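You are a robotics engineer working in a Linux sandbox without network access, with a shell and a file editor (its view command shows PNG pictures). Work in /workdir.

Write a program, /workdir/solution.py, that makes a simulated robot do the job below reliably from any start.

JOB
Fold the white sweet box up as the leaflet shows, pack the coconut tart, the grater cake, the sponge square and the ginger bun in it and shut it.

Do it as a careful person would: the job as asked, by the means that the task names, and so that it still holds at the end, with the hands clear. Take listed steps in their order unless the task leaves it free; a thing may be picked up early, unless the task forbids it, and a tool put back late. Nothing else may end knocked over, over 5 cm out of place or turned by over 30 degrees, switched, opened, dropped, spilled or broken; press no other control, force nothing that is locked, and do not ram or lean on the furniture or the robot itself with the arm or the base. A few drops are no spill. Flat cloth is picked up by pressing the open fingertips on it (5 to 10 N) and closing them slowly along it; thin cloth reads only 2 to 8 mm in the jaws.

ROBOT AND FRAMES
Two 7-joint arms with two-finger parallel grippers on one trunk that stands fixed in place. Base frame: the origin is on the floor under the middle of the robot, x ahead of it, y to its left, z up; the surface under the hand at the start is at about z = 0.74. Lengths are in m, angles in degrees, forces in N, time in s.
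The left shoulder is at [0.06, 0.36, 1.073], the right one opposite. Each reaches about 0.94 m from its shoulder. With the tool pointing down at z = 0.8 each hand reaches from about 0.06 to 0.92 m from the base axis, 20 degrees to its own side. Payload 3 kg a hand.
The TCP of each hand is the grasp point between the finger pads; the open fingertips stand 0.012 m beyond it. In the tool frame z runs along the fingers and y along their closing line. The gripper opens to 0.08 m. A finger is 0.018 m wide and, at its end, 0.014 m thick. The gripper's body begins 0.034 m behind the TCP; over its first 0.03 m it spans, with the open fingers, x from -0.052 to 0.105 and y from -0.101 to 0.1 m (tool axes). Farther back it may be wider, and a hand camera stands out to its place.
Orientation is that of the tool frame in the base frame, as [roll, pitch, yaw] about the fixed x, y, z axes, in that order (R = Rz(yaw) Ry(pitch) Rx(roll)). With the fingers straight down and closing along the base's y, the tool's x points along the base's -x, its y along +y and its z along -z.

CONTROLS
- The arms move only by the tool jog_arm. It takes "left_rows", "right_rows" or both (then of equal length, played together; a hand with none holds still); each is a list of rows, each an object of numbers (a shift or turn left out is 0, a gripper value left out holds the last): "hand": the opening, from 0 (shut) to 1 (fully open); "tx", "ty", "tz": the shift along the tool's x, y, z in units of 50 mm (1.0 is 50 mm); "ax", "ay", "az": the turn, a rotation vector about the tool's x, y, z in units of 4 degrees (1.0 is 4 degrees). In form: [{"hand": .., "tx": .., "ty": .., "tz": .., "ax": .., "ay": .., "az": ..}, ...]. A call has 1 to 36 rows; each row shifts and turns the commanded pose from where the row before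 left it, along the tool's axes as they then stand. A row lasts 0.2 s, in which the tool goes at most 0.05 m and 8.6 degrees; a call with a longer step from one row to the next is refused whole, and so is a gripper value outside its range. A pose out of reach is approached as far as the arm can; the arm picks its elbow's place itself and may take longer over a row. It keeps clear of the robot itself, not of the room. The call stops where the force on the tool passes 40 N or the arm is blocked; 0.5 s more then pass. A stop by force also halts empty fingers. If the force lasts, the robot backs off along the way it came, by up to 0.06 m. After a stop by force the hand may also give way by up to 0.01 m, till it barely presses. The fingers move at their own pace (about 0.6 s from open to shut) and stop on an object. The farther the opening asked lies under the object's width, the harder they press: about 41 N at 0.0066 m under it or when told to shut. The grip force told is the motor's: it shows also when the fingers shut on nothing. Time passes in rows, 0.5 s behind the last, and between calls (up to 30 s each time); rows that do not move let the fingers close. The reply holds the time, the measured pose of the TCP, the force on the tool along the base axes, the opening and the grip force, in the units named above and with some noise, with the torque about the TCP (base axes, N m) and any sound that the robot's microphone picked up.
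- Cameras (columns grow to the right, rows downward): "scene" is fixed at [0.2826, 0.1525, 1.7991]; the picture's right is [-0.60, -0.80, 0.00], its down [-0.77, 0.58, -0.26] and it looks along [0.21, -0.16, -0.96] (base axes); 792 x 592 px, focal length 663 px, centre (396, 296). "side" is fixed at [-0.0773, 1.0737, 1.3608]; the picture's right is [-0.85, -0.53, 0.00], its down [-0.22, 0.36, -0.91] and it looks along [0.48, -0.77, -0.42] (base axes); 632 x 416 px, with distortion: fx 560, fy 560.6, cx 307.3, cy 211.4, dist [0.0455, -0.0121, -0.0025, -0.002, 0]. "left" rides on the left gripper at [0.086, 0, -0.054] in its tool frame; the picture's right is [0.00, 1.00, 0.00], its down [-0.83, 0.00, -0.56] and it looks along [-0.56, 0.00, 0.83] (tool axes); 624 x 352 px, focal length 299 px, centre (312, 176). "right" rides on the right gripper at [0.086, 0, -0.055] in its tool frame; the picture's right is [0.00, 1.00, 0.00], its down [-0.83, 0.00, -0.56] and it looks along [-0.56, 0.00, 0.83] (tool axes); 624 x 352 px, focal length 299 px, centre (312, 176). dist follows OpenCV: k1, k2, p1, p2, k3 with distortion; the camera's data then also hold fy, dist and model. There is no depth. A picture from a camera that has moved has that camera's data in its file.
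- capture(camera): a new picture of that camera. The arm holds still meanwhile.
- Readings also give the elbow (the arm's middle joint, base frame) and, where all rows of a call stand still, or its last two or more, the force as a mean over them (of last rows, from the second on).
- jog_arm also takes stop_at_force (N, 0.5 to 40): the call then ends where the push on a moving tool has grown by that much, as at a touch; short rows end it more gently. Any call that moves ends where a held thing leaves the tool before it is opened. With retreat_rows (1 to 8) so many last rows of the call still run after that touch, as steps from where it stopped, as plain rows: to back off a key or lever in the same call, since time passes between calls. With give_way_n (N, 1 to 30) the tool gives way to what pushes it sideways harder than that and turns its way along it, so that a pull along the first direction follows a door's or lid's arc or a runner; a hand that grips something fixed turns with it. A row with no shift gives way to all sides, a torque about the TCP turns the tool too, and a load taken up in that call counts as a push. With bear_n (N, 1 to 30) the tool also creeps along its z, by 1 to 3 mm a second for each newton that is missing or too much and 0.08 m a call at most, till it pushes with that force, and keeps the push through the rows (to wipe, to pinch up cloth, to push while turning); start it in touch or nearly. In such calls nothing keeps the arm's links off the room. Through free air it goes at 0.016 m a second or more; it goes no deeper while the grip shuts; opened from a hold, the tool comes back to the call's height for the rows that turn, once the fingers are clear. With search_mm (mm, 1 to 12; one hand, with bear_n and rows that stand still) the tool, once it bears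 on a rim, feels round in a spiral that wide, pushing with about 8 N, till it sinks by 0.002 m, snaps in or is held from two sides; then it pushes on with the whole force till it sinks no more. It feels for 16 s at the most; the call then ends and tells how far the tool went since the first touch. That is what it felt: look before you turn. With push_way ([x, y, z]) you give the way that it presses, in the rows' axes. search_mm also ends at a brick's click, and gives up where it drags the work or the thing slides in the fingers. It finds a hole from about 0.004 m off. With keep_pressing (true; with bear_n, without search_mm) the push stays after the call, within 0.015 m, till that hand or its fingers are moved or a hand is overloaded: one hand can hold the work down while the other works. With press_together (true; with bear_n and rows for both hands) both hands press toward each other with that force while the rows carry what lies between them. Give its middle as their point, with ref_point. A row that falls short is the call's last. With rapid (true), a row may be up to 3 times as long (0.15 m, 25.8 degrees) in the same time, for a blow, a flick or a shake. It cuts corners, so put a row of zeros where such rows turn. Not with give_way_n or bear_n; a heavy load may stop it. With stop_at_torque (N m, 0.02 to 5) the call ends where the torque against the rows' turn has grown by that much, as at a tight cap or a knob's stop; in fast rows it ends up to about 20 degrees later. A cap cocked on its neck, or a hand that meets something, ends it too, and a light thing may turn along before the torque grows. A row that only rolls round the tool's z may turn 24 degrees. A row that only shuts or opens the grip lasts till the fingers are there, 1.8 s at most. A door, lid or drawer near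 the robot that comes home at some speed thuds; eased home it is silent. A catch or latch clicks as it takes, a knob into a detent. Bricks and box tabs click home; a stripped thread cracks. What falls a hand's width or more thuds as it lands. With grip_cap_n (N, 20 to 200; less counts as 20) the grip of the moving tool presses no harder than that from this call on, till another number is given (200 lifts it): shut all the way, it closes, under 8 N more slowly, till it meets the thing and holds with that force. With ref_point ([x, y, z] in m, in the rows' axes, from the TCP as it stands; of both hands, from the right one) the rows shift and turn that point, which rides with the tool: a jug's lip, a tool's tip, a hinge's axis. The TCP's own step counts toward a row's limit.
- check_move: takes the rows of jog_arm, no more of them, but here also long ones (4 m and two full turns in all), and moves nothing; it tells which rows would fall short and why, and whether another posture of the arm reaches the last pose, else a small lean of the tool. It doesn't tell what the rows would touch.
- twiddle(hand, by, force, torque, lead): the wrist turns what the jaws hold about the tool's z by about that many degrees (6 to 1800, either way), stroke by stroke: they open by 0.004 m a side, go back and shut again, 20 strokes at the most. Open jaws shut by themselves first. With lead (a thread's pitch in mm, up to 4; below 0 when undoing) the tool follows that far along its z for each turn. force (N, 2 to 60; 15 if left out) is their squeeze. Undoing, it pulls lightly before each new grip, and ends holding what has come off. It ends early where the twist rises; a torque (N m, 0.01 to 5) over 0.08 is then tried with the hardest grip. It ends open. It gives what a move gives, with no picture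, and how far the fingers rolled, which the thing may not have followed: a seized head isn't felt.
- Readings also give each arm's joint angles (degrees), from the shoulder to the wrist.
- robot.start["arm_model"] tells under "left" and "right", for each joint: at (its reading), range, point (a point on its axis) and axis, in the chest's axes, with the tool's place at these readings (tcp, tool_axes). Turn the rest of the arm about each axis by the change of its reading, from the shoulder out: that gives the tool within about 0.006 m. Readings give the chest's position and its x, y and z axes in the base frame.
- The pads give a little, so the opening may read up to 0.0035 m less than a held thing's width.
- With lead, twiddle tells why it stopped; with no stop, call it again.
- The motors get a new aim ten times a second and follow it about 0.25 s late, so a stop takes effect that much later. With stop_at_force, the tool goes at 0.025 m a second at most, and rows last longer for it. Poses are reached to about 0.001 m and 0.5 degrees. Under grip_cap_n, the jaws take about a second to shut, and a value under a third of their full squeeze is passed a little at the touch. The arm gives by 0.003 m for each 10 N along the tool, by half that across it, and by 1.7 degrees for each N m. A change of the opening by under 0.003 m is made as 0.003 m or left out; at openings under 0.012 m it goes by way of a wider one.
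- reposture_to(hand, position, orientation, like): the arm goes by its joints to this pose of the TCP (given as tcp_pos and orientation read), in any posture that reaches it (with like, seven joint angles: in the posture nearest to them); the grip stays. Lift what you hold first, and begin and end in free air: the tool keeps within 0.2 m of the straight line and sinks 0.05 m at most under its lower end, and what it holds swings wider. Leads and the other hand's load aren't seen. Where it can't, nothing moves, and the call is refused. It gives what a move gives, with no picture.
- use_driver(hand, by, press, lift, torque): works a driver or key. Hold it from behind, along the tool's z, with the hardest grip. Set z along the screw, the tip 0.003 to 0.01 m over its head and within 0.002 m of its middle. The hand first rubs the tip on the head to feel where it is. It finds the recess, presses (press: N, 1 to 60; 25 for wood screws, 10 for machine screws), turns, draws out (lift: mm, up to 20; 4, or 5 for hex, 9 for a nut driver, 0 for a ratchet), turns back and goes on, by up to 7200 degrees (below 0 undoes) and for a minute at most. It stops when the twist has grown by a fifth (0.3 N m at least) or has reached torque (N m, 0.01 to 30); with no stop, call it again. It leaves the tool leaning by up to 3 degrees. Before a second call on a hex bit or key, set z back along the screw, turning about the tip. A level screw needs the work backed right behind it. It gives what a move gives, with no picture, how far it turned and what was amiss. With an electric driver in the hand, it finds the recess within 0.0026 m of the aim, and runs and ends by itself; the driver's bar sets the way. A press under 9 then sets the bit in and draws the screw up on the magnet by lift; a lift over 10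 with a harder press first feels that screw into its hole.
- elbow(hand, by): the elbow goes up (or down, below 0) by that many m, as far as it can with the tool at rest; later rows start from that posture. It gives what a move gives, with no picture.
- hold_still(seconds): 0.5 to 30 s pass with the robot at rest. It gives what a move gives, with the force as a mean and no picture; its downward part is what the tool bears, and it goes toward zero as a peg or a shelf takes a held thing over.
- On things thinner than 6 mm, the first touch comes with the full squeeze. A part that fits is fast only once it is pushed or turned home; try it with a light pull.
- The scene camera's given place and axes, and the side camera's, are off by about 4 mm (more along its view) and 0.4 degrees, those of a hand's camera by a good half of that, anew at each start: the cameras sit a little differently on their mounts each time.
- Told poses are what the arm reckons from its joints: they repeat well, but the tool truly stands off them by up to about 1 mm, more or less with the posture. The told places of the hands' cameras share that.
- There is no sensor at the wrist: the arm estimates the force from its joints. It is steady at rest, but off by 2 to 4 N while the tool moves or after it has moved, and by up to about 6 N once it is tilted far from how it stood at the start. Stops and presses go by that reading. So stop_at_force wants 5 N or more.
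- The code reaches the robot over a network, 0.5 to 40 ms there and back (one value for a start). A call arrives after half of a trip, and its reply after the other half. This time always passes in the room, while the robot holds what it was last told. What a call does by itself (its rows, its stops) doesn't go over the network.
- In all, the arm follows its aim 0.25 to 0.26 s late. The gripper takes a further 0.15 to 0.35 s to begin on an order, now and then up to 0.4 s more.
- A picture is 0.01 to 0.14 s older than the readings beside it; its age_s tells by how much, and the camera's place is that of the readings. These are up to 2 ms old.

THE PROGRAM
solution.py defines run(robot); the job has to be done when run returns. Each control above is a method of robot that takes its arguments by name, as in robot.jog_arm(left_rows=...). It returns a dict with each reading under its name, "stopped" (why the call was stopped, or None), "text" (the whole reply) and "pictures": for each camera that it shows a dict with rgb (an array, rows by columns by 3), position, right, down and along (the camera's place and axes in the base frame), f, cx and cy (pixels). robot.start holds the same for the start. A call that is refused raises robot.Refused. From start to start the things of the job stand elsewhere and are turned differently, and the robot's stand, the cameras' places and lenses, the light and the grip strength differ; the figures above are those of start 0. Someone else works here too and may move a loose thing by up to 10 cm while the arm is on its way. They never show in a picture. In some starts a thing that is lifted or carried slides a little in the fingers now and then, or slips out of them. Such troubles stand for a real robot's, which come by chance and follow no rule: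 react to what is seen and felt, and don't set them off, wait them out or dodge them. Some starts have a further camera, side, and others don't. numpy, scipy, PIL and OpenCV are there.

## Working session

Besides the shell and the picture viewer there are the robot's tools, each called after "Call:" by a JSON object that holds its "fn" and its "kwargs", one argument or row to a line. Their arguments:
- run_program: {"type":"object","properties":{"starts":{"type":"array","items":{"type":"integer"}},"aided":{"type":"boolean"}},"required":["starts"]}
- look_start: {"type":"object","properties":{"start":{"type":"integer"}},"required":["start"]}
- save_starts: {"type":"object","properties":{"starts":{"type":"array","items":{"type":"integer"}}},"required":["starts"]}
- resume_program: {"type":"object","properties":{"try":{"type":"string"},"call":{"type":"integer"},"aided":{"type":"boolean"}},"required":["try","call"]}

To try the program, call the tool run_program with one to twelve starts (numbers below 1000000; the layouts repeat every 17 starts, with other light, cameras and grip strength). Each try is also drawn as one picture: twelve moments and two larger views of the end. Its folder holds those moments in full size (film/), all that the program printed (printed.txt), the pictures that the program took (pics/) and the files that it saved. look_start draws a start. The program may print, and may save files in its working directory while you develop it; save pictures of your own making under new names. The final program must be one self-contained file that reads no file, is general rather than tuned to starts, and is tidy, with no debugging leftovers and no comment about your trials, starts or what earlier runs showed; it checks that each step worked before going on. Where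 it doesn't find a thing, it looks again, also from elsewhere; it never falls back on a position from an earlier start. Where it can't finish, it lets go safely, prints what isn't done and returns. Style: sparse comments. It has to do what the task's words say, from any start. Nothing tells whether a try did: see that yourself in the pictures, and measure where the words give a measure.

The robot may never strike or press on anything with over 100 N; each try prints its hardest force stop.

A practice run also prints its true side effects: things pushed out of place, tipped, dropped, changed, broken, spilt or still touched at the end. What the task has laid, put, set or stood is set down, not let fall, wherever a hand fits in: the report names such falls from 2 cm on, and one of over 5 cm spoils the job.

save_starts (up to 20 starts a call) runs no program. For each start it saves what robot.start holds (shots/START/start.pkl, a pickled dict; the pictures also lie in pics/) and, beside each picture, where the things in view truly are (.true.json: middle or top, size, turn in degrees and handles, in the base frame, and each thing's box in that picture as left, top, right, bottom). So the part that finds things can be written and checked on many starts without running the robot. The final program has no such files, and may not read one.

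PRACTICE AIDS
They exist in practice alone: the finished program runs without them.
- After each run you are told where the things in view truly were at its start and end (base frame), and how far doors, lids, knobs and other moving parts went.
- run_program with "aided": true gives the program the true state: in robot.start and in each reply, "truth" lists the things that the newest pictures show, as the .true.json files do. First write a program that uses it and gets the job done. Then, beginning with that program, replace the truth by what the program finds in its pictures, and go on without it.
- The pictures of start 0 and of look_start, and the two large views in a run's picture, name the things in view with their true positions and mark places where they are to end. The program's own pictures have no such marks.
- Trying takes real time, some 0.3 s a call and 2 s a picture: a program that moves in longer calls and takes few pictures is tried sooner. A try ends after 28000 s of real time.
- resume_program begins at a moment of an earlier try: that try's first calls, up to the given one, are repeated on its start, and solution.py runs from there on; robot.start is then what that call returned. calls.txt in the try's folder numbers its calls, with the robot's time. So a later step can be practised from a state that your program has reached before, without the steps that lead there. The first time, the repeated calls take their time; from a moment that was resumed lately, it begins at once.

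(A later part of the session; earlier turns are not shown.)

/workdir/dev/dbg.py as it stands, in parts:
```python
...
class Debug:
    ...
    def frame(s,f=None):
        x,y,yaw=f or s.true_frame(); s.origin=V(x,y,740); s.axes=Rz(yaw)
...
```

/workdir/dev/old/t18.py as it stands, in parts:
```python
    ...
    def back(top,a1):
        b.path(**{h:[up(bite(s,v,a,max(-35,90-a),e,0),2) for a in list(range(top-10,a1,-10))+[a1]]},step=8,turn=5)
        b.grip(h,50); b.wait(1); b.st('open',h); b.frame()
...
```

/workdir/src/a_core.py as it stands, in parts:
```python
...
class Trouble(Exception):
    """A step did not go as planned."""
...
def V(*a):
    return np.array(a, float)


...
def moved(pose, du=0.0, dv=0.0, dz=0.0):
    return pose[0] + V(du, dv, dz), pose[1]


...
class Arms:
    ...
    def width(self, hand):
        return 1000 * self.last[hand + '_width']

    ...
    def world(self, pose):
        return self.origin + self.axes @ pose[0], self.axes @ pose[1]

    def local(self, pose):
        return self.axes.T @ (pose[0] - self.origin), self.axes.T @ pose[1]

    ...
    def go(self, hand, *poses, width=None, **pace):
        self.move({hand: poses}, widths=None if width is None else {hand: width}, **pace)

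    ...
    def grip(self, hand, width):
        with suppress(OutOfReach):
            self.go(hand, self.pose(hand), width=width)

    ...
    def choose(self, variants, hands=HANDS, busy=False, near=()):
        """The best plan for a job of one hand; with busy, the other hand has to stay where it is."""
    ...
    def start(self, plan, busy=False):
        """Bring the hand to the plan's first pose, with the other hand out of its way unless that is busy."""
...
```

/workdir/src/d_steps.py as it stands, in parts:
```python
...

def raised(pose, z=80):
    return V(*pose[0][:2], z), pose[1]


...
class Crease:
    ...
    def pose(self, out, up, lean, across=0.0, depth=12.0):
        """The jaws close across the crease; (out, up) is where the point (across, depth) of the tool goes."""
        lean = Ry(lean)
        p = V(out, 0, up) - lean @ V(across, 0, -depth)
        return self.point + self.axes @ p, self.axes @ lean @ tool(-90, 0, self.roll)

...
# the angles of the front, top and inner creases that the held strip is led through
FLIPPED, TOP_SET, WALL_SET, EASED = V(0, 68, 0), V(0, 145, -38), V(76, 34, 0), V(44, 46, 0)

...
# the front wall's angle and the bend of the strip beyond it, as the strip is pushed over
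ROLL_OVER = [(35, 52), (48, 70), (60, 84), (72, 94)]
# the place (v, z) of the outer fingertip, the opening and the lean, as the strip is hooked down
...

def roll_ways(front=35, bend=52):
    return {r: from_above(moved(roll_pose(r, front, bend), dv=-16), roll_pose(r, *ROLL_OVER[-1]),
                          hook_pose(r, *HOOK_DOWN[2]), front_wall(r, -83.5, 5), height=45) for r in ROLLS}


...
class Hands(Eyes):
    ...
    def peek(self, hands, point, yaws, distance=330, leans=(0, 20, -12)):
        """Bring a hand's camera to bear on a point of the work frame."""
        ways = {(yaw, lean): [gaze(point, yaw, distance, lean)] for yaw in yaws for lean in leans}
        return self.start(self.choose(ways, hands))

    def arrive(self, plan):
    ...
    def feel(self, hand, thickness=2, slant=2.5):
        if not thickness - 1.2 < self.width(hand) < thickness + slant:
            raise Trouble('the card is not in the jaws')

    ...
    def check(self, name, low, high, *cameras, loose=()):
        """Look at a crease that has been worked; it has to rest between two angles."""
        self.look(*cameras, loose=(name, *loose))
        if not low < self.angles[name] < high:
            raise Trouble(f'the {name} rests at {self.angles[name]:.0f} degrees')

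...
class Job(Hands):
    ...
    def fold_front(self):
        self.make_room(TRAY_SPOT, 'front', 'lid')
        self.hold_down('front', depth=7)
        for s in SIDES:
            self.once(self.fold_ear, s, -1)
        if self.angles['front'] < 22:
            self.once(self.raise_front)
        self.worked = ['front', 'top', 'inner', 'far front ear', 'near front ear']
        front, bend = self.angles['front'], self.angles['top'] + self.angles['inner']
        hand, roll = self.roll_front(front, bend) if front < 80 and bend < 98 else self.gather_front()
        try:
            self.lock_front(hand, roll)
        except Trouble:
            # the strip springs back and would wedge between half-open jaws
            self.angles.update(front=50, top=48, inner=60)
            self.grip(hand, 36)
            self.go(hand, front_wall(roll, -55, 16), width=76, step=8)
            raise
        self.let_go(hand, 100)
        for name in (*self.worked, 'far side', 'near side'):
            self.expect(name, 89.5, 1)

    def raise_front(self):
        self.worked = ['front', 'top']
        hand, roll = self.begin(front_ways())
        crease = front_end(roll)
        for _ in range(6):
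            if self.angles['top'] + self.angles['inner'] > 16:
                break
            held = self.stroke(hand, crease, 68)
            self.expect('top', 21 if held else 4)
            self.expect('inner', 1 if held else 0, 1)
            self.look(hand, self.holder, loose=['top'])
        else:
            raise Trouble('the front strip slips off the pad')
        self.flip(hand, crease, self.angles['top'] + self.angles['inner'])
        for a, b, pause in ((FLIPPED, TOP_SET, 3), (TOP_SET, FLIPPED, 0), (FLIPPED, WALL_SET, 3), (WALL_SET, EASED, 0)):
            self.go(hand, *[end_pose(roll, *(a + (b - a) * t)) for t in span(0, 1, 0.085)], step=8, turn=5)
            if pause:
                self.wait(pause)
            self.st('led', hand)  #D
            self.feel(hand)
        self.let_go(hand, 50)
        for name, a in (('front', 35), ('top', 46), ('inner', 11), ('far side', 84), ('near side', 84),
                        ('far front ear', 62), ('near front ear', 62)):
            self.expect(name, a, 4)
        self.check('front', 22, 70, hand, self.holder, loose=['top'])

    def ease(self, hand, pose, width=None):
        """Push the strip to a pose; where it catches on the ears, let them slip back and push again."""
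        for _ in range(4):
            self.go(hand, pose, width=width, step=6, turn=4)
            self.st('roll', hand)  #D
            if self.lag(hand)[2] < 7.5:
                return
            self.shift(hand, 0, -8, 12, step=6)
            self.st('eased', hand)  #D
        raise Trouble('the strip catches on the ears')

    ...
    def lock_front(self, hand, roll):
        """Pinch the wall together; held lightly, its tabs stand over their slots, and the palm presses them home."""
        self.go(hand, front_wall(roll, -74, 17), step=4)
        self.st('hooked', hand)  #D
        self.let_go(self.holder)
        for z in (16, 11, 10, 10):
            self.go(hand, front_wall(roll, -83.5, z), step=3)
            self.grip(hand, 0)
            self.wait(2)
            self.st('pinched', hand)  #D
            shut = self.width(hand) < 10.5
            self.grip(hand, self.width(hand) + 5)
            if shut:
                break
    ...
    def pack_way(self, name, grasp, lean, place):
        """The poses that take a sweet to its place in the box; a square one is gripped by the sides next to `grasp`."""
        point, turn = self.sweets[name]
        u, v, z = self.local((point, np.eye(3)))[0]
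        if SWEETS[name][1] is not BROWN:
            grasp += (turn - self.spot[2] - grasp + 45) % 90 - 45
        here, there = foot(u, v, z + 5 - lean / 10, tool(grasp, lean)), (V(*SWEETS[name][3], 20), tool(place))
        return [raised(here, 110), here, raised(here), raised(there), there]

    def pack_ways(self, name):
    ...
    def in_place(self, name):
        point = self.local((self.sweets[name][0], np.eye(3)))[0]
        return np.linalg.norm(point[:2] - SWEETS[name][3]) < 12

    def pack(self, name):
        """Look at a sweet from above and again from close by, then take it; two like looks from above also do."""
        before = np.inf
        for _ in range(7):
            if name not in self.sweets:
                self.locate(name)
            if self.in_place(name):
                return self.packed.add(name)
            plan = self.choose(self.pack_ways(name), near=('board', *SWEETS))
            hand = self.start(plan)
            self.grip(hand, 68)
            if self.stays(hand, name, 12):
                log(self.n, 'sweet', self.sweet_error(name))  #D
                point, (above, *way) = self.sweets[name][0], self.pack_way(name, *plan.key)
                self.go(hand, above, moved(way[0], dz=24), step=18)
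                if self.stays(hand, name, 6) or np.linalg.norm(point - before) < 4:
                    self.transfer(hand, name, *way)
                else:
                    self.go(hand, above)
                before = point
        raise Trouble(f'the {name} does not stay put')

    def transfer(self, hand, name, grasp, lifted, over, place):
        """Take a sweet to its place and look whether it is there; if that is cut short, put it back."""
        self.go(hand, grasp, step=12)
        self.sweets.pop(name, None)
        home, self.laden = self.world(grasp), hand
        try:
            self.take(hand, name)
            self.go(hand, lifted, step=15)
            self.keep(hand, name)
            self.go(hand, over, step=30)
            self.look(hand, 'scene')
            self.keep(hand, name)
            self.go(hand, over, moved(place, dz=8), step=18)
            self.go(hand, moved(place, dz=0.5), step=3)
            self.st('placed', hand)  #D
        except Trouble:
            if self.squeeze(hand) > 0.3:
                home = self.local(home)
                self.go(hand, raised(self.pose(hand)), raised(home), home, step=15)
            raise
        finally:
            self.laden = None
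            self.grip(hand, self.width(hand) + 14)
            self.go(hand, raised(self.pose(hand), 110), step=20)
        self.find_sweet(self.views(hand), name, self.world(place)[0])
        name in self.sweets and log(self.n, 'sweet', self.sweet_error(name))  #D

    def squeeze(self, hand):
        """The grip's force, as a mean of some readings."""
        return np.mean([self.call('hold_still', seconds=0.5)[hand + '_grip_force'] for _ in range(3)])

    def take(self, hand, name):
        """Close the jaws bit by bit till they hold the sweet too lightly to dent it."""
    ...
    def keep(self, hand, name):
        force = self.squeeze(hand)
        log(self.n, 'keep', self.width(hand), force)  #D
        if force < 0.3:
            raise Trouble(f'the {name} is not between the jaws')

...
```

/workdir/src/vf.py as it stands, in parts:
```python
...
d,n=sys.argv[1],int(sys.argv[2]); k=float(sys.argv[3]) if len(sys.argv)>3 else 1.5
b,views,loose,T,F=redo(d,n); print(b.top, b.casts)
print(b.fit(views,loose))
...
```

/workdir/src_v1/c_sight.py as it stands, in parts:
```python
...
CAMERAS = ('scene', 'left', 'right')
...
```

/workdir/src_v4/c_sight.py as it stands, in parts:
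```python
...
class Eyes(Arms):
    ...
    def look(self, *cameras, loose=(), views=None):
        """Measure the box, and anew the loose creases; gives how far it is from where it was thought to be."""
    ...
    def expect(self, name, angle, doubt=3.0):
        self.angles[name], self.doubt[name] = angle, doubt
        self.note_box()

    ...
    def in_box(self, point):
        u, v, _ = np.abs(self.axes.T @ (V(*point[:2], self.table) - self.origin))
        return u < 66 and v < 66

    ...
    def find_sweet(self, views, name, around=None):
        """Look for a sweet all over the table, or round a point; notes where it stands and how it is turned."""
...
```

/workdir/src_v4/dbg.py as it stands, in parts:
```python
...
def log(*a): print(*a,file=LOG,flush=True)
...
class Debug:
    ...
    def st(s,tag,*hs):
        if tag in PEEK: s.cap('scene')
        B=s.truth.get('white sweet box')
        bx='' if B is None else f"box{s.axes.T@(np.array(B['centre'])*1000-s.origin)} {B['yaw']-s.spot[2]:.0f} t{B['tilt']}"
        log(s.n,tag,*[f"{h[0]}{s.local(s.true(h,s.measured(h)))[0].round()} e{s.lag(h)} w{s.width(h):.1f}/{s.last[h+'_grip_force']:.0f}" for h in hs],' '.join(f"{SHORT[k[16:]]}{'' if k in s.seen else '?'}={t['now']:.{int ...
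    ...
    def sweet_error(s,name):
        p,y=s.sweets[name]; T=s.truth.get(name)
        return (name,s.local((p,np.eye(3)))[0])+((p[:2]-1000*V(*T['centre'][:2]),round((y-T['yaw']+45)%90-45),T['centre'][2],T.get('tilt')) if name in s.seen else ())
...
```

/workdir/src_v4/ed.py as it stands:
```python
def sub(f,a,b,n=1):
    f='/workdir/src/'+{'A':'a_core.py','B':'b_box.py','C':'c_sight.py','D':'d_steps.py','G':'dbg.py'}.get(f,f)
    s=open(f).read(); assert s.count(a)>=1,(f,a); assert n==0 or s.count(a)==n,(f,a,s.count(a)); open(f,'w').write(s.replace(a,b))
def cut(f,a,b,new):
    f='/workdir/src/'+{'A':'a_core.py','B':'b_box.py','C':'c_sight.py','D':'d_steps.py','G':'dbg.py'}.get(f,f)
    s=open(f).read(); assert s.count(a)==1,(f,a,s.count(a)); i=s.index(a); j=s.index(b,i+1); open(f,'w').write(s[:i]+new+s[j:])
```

```bash
cd /workdir; sed -i 's/; print(b.top, b.casts)//' src/vf.py; PYTHONPATH=src python - <<'E'
from ed import *
sub('D',"V(76, 34, 0), V(44, 46, 0)","V(54, 58, 0), V(30, 54, 0)")
sub('D',"ROLL_OVER = [(35, 52), (48, 70), (60, 84), (72, 94)]","ROLL_OVER = [(30, 60), (46, 72), (60, 84), (72, 94)]")
sub('D',"def roll_ways(front=35, bend=52):","def roll_ways(front=25, bend=54):")
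sub('D','''        if self.angles['front'] < 22:
''','''        if sum(self.angles[name] for name in ('front', 'top', 'inner')) < 62:
''')
sub('D','''            self.st('led', hand)  #D
            self.feel(hand)
''','''            self.st('led', hand)  #D
            self.feel(hand, slant=8)
''')
cut('D',"        for name, a in (('front', 35), ('top', 46)","    def ease(",'''        for name, a in (('front', 25), ('top', 50), ('inner', 5), ('far side', 80), ('near side', 80),
                        ('far front ear', 61), ('near front ear', 61)):
            self.expect(name, a, 4)
        self.check('top', 30, 100, *CAMERAS, loose=['front'])

''')
sub('D',"for z in (16, 11, 10, 10):","for z in (16, 11, 10, 10, 10, 10, 10, 10):")
sub('D','''        return self.start(self.choose(ways, hands))
''','''        hand = self.start(self.choose(ways, hands))
        if self.width(hand) < 60:
            self.grip(hand, 76)
        return hand
''')
sub('D','''"""Bring a hand's camera to bear on a point of the work frame."""''','''"""Bring a hand's camera to bear on a point of the work frame, with the fingers out of its way."""''')
sub('D','''        return [raised(here, 110), here, raised(here), raised(there), there]
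''','''        outside = [p for p in np.linspace(there[0], here[0], 40) if np.abs(p[:2]).max() > 138]
        gate = (outside[0], there[1]) if outside else here
        hop = LOW_CARRY if self.in_box(point) else 80
        return [raised(here, 110), here, raised(here), raised(gate), raised(gate, hop), raised(there, hop), there]
''')
sub('D','''def raised(pose, z=80):''','''LOW_CARRY = 58


def raised(pose, z=LOW_CARRY):''')
sub('D','''"""The poses that take a sweet to its place in the box; a square one is gripped by the sides next to `grasp`."""''',
'''"""The poses that take a sweet to its place, low but for a hop over the wall; `grasp` is squared to its sides."""''')
cut('D',"    def transfer(self","    def squeeze(",'''    def transfer(self, hand, name, grasp, lifted, gate, hop, over, place):
        """Take a sweet to its place and look whether it is there; if that is cut short, put it back."""
        self.go(hand, grasp, step=12)
        self.sweets.pop(name, None)
        home, self.laden = self.world(grasp), hand
        try:
            self.take(hand, name)
            self.go(hand, lifted, step=15)
            self.go(hand, gate, step=30)
            self.keep(hand, name)
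            if self.look(*CAMERAS) > 20:
                raise Trouble('the box has been moved')
            self.go(hand, gate, hop, over, raised(over), step=22)
            self.keep(hand, name)
            self.go(hand, moved(place, dz=8), step=18)
            self.go(hand, moved(place, dz=0.5), step=3)
            self.st('placed', hand)  #D
        except Trouble:
            if self.squeeze(hand) > 0.3:
                home = self.local(home)
                self.go(hand, raised(self.pose(hand), 80), raised(home, 80), home, step=15)
            raise
        finally:
            self.laden = None
            self.grip(hand, self.width(hand) + 14)
            self.go(hand, raised(self.pose(hand), 110), step=20)
        self.find_sweet(self.views(hand), name, self.world(place)[0])
        name in self.sweets and log(self.n, 'sweet', self.sweet_error(name))  #D

''')
sub('D','''        before = np.inf
        for _ in range(7):''','''        before, laid = np.inf, False
        for _ in range(7):''')
sub('D',"            if self.in_place(name):","            if laid and self.in_place(name):")
sub('D','''                    self.transfer(hand, name, *way)
''','''                    self.transfer(hand, name, *way)
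                    laid = True
''')
E
grep -n "raised(" src/d_steps.py; sed -n 1,175p src/c_sight.py
```

```text
20:def raised(pose, z=LOW_CARRY):
921:        return [raised(here, 110), here, raised(here), raised(gate), raised(gate, hop), raised(there, hop), there]
991:            self.go(hand, gate, hop, over, raised(over), step=22)
999:                self.go(hand, raised(self.pose(hand), 80), raised(home, 80), home, step=15)
1004:            self.go(hand, raised(self.pose(hand), 110), step=20)


# ---------------------------------------------------------------- seeing

# log(red / green) and log(green / blue), less those of the table as the same camera sees it
HUES = {'table': (0, 0), 'card': (-0.59, -0.08), 'wood': (-0.36, 0.24), 'brown': (-0.16, 0.33),
        'pink': (0.11, -0.37), 'yellow': (-0.34, 0.73), 'dull brown': (-0.21, 0.17)}
LENS = V(86, 0, -54)
SLOPE = 26.8
HALO = 0.95


def grid(*axes):
    return np.stack(np.meshgrid(*axes, indexing='ij'), -1).reshape(-1, len(axes)).astype(float)


def prism(outline, low, high):
    return np.array([(*p, z) for p in outline for z in (low, high)], float)


def disc(r):
    return [(r * cosd(a), r * sind(a)) for a in range(0, 360, 15)]


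def oblong(a, b):
    return grid((-a / 2, a / 2), (-b / 2, b / 2))


# name: (the part of it that has its colours, these, openings to try on it, its place in the box)
BROWN = ('brown', 'dull brown')
SWEETS = {'coconut tart': (prism(disc(20.5), 19, 19), BROWN, (55, 48.6, 45.5), (34, 36)),
          'grater cake': (prism(oblong(43, 43), 17, 20), ['pink'], (50, 43.8, 40), (-34, 36)),
          'sponge square': (prism(oblong(45.5, 45.5), 0, 19), ['yellow'], (51, 44.9, 41.8), (34, -32)),
          'ginger bun': (np.vstack([prism(disc(25.5), 0, 12), prism(disc(21), 20, 20)]), BROWN,
                         (55, 48.6, 45.5), (-34, -32))}


class View:
    """A picture whose pixels are sorted by hue.

    fix holds the camera's shift and turn and its arm's joint offsets, casts the table's hue in its pictures so far."""

    def __init__(self, camera, picture, fix, screws, casts):
        self.camera, self.fix, self.screws = camera, fix, screws
        self.eye = 1000 * V(*picture['position'])
        self.axes = np.array([picture[k] for k in ('right', 'down', 'along')], float).T
        self.f, self.centre = picture['f'], V(picture['cx'], picture['cy']) - 0.5
        rgb = cv2.GaussianBlur(np.float32(picture['rgb']), (0, 0), 0.8) + 3
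        hue = np.log(rgb[..., :2] / rgb[..., 1:])
        red = (hue[..., 0] > 0.48) & (np.abs(hue[..., 1] - 0.12) < 0.15)
        if red.mean() > 0.02:
            casts.append(np.median(hue[red], 0))
        cast = np.median(casts, 0)
        self.kind = np.argmin([((hue - np.float32(cast + h)) ** 2).sum(-1) for h in HUES.values()], 0)
        self.tint = np.float32(rgb[..., 0] - rgb[..., 1] * np.exp(cast[0] + HUES['card'][0]))
        self.clear, self.over = rgb[..., 0] > 30, None

    def project(self, P, fix=None):
        """Pixels and depths of points."""
        fix = self.fix if fix is None else fix
        twist = fix[..., 6:] @ self.screws
        d = (P - np.cross(twist[..., :3], P) - twist[..., 3:] - self.eye) @ self.axes - fix[..., :3]
        d = d - np.cross(np.radians(fix[..., 3:6]), d)
        depth = np.maximum(d[..., 2], 10)
        return np.clip(self.centre + self.f * d[..., :2] / depth[..., None], -9e3, 9e3), depth

    def cover(self, solids):
        """The pixels that some convex solids cover."""
        mask = np.zeros(self.kind.shape, np.uint8)
        for P in solids:
            pixels, depth = self.project(P)
            if depth.min() <= 10:
                chords = P + (P[:, None] - P) * np.linspace(0, 1, 12)[:, None, None, None]
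                pixels, depth = self.project(chords.reshape(-1, 3))
            if depth.max() > 10:
                cv2.fillConvexPoly(mask, cv2.convexHull(np.int32(16 * pixels[depth > 10])), 1, shift=4)
        return mask > 0

    def hide(self, centres, radii):
        """Blank out what some balls cover."""
        rows, columns = self.kind.shape
        pixels = grid(np.arange(1.5, rows, 4), np.arange(1.5, columns, 4))[:, ::-1]
        rays = np.c_[pixels - self.centre, np.full(len(pixels), self.f)] @ self.axes.T
        rays /= np.linalg.norm(rays, axis=1, keepdims=True)
        d = centres - self.eye
        hit = (rays @ d.T > np.sqrt(np.maximum((d * d).sum(1) - radii ** 2, 0))).any(1)
        self.clear &= cv2.resize(np.uint8(hit).reshape(len(np.arange(1.5, rows, 4)), -1), (columns, rows)) == 0

    def votes(self, *kinds):
        """1 where one of these kinds shows, -1 where another does, 0 where nothing can be seen."""
        return np.float32(np.where(np.isin(self.kind, [list(HUES).index(k) for k in kinds]), 1, -1) * self.clear)

    def areas(self, scale):
        """Each pixel's area: above 0 for card over the table, below 0 for bare table away from the card's cut edges."""
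        card, table = self.votes('card') > 0, cv2.erode(np.uint8(self.votes('table') > 0), np.ones((5, 5)))
        bare = table * (cv2.distanceTransform(np.uint8(~card), cv2.DIST_L2, 3) > 3 * scale)
        return (np.float32(self.over & card) - bare) / scale ** 2

    @staticmethod
    def read(image, pixels, smooth=False):
        flat = np.float32(pixels).reshape(-1, pixels.shape[-2], 2)
        values = cv2.remap(np.float32(image), flat, None, cv2.INTER_LINEAR if smooth else cv2.INTER_NEAREST)
        return values.reshape(pixels.shape[:-1])

    def outline(self, points, solids):
        """The rim points on the silhouette: their pixels, outward normals, pixels to the mm and noise in mm.

        Where the card's brown cut face shows, the edge is seen in the middle of that."""
        pixels, depth = self.project(points)
        p, ahead, mate, middle = pixels.transpose(1, 0, 2)
        scale = self.f / depth[:, 0]
        run = np.linalg.norm(ahead - p, axis=1)
        normal = (ahead - p)[:, ::-1] * (1, -1) / (run[:, None] + 1e-9)
        normal *= np.sign(((p - middle) * normal).sum(1))[:, None]
        probe = p[:, None] + normal[:, None] * V(-3, 2, 3.5, 5)[:, None]
        thick = ((p - mate) * normal).sum(1)
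        keep = ((thick >= 0) & (run > 0.5 * scale) & (depth[:, 0] > 40)
                & self.read(self.clear, probe).all(1) & ~self.read(self.cover(solids), probe[:, 1:]).any(1))
        out = np.cross(points[:, 1] - points[:, 0], points[:, 2] - points[:, 0])
        cut = thick * (((points[:, 0] - points[:, 3]) * out).sum(1) * ((self.eye - points[:, 0]) * out).sum(1) > 0)
        p = p - normal * np.minimum(cut / 2, 1.6)[:, None]
        noise = np.hypot(0.7, np.maximum(0.5, 0.35 * cut) / scale)
        return np.flatnonzero(keep), p[keep], normal[keep], scale[keep], noise[keep]

    def belied(self, p, normal, scale):
        """Where the table shows inside a supposed edge, or card on the table outside it."""
        probe = p[:, None] + normal[:, None] * (np.outer(scale, (-4, 3)) + (-1, 2))[..., None]
        return ((self.read(self.kind, probe) == [list(HUES).index(k) for k in ('table', 'card')])
                * self.read(self.over, probe)).any(1)

    def edges(self, p, normal, reach):
        """How far along each normal the card gives way to a coloured ground; nan where it doesn't."""
        steps = np.arange(-26, 26.1, 0.5)
        line = p[:, None] + normal[:, None] * steps[:, None]
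        tint = self.read(self.tint, line, True)
        rise, inner, at_ = tint[:, 6:] - tint[:, :-6], tint[:, :-6], steps[3:-3]
        clear = self.read(self.clear, line)
        good = (np.abs(at_) <= reach[:, None] + 1) & (inner < rise) & (clear[:, 6:] * clear[:, :-6] > 0)
        k = np.argmax(rise * good * (1 - 0.3 * np.abs(at_) / reach[:, None]), 1).clip(4, len(at_) - 5)
        near = k[:, None] + np.arange(-4, 5)
        top = np.take_along_axis(rise, near, 1)
        weight = np.maximum(top - 0.7 * top.max(1, keepdims=True), 0) + 1e-9
        found = (top[:, 4] > 12) & good[np.arange(len(k)), k]
        return np.where(found, (at_[near] * weight).sum(1) / weight.sum(1) - HALO, np.nan)


def ballot(views, *kinds):
    return [view.votes(*kinds) for view in views]


class Eyes(Arms):
    """Keeps track of the box, of its crease angles and of what stands round it."""

    def __init__(self, robot):
        super().__init__(robot)
        self.angles = dict.fromkeys(CREASES, 0.0)
        self.doubt = dict.fromkeys(CREASES, 0.3)
        self.top, self.sweets, self.laden, self.holder = None, {}, None, None
        self.casts = {camera: [V(0.63, 0.11)] for camera in CAMERAS}
        self.trust = block_diag(*map(self.first_trust, CAMERAS))

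    def first_trust(self, camera):
        """The inverse covariance of a camera's fix: an arm's joints may be off, but its tool is not, much."""
        mount = (4 if camera == 'scene' else 2.5) * V(1, 1, 1.5, 0.1, 0.1, 0.1)
        trust = np.diag(np.r_[mount, np.full(7, 0.25)] ** -2)
        if camera in HANDS:
            w, v = np.split(screws(camera, self.joints(camera)), 2, 1)
            shift = (np.cross(w, self.aim[camera][0]) + v) / 0.8
            trust[6:, 6:] += shift @ shift.T
        return trust

    def view(self, camera):
        view = View(camera, self.call('capture', camera=camera)['pictures'][camera], self.fix[camera],
                    screws(camera, self.joints(camera)) if camera in HANDS else np.zeros((7, 6)), self.casts[camera])
        for hand in HANDS:
```

```bash
cd /workdir; ls; wc -l src/*.py; cat mk.sh; cat sum.sh
```

```text
dev
fl.sh
inj2.txt
inj3.txt
lg.sh
log.txt
mk.sh
pics
res.sh
runs
shots
solution.py
src
src_v1
src_v2
src_v3
src_v4
start0
sum.sh
tl.sh
world.pkl
x.sh
xa.sh
   474 src/a_core.py
    84 src/b_box.py
   403 src/c_sight.py
    38 src/cal.py
    46 src/cal2.py
    51 src/chain.py
     6 src/cr.py
  1124 src/d_steps.py
    79 src/dbg.py
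     4 src/e_run.py
     6 src/ed.py
     8 src/ends.py
    21 src/es.py
    26 src/et.py
    11 src/inj.py
    49 src/off.py
    15 src/plan_pic.py
    37 src/sim.py
    10 src/sv.py
    17 src/t_all.py
     9 src/t_survey.py
    19 src/t_x.py
    26 src/t_x_grip.py
    20 src/vf.py
    14 src/vl.py
    16 src/vs.py
  2613 total
#!/bin/sh
cd /workdir/src
if [ "$1" = final ]; then cat a_core.py b_box.py c_sight.py d_steps.py e_run.py | grep -v '#D$' | grep -v '^ *self\.st(' ; else cat a_core.py b_box.py c_sight.py d_steps.py dbg.py $1.py; fi > ../solution.py
#!/bin/sh
# sum.sh NNN: short account of a run's starts
cd /workdir; for d in runs/$1_*; do echo "## $d: $(grep -c . $d/log.txt) lines; $(tail -1 $d/log.txt | cut -c1-60)"; grep -E "TROUBLE|FAILED|REFUSED|CHEAT|nudge |carry |STOP [^N]" $d/log.txt | grep -v "left the tool" | cut -c1-${2:-170}; grep -A30 Traceback $d/printed.txt | tail -4; done; date +%T
```

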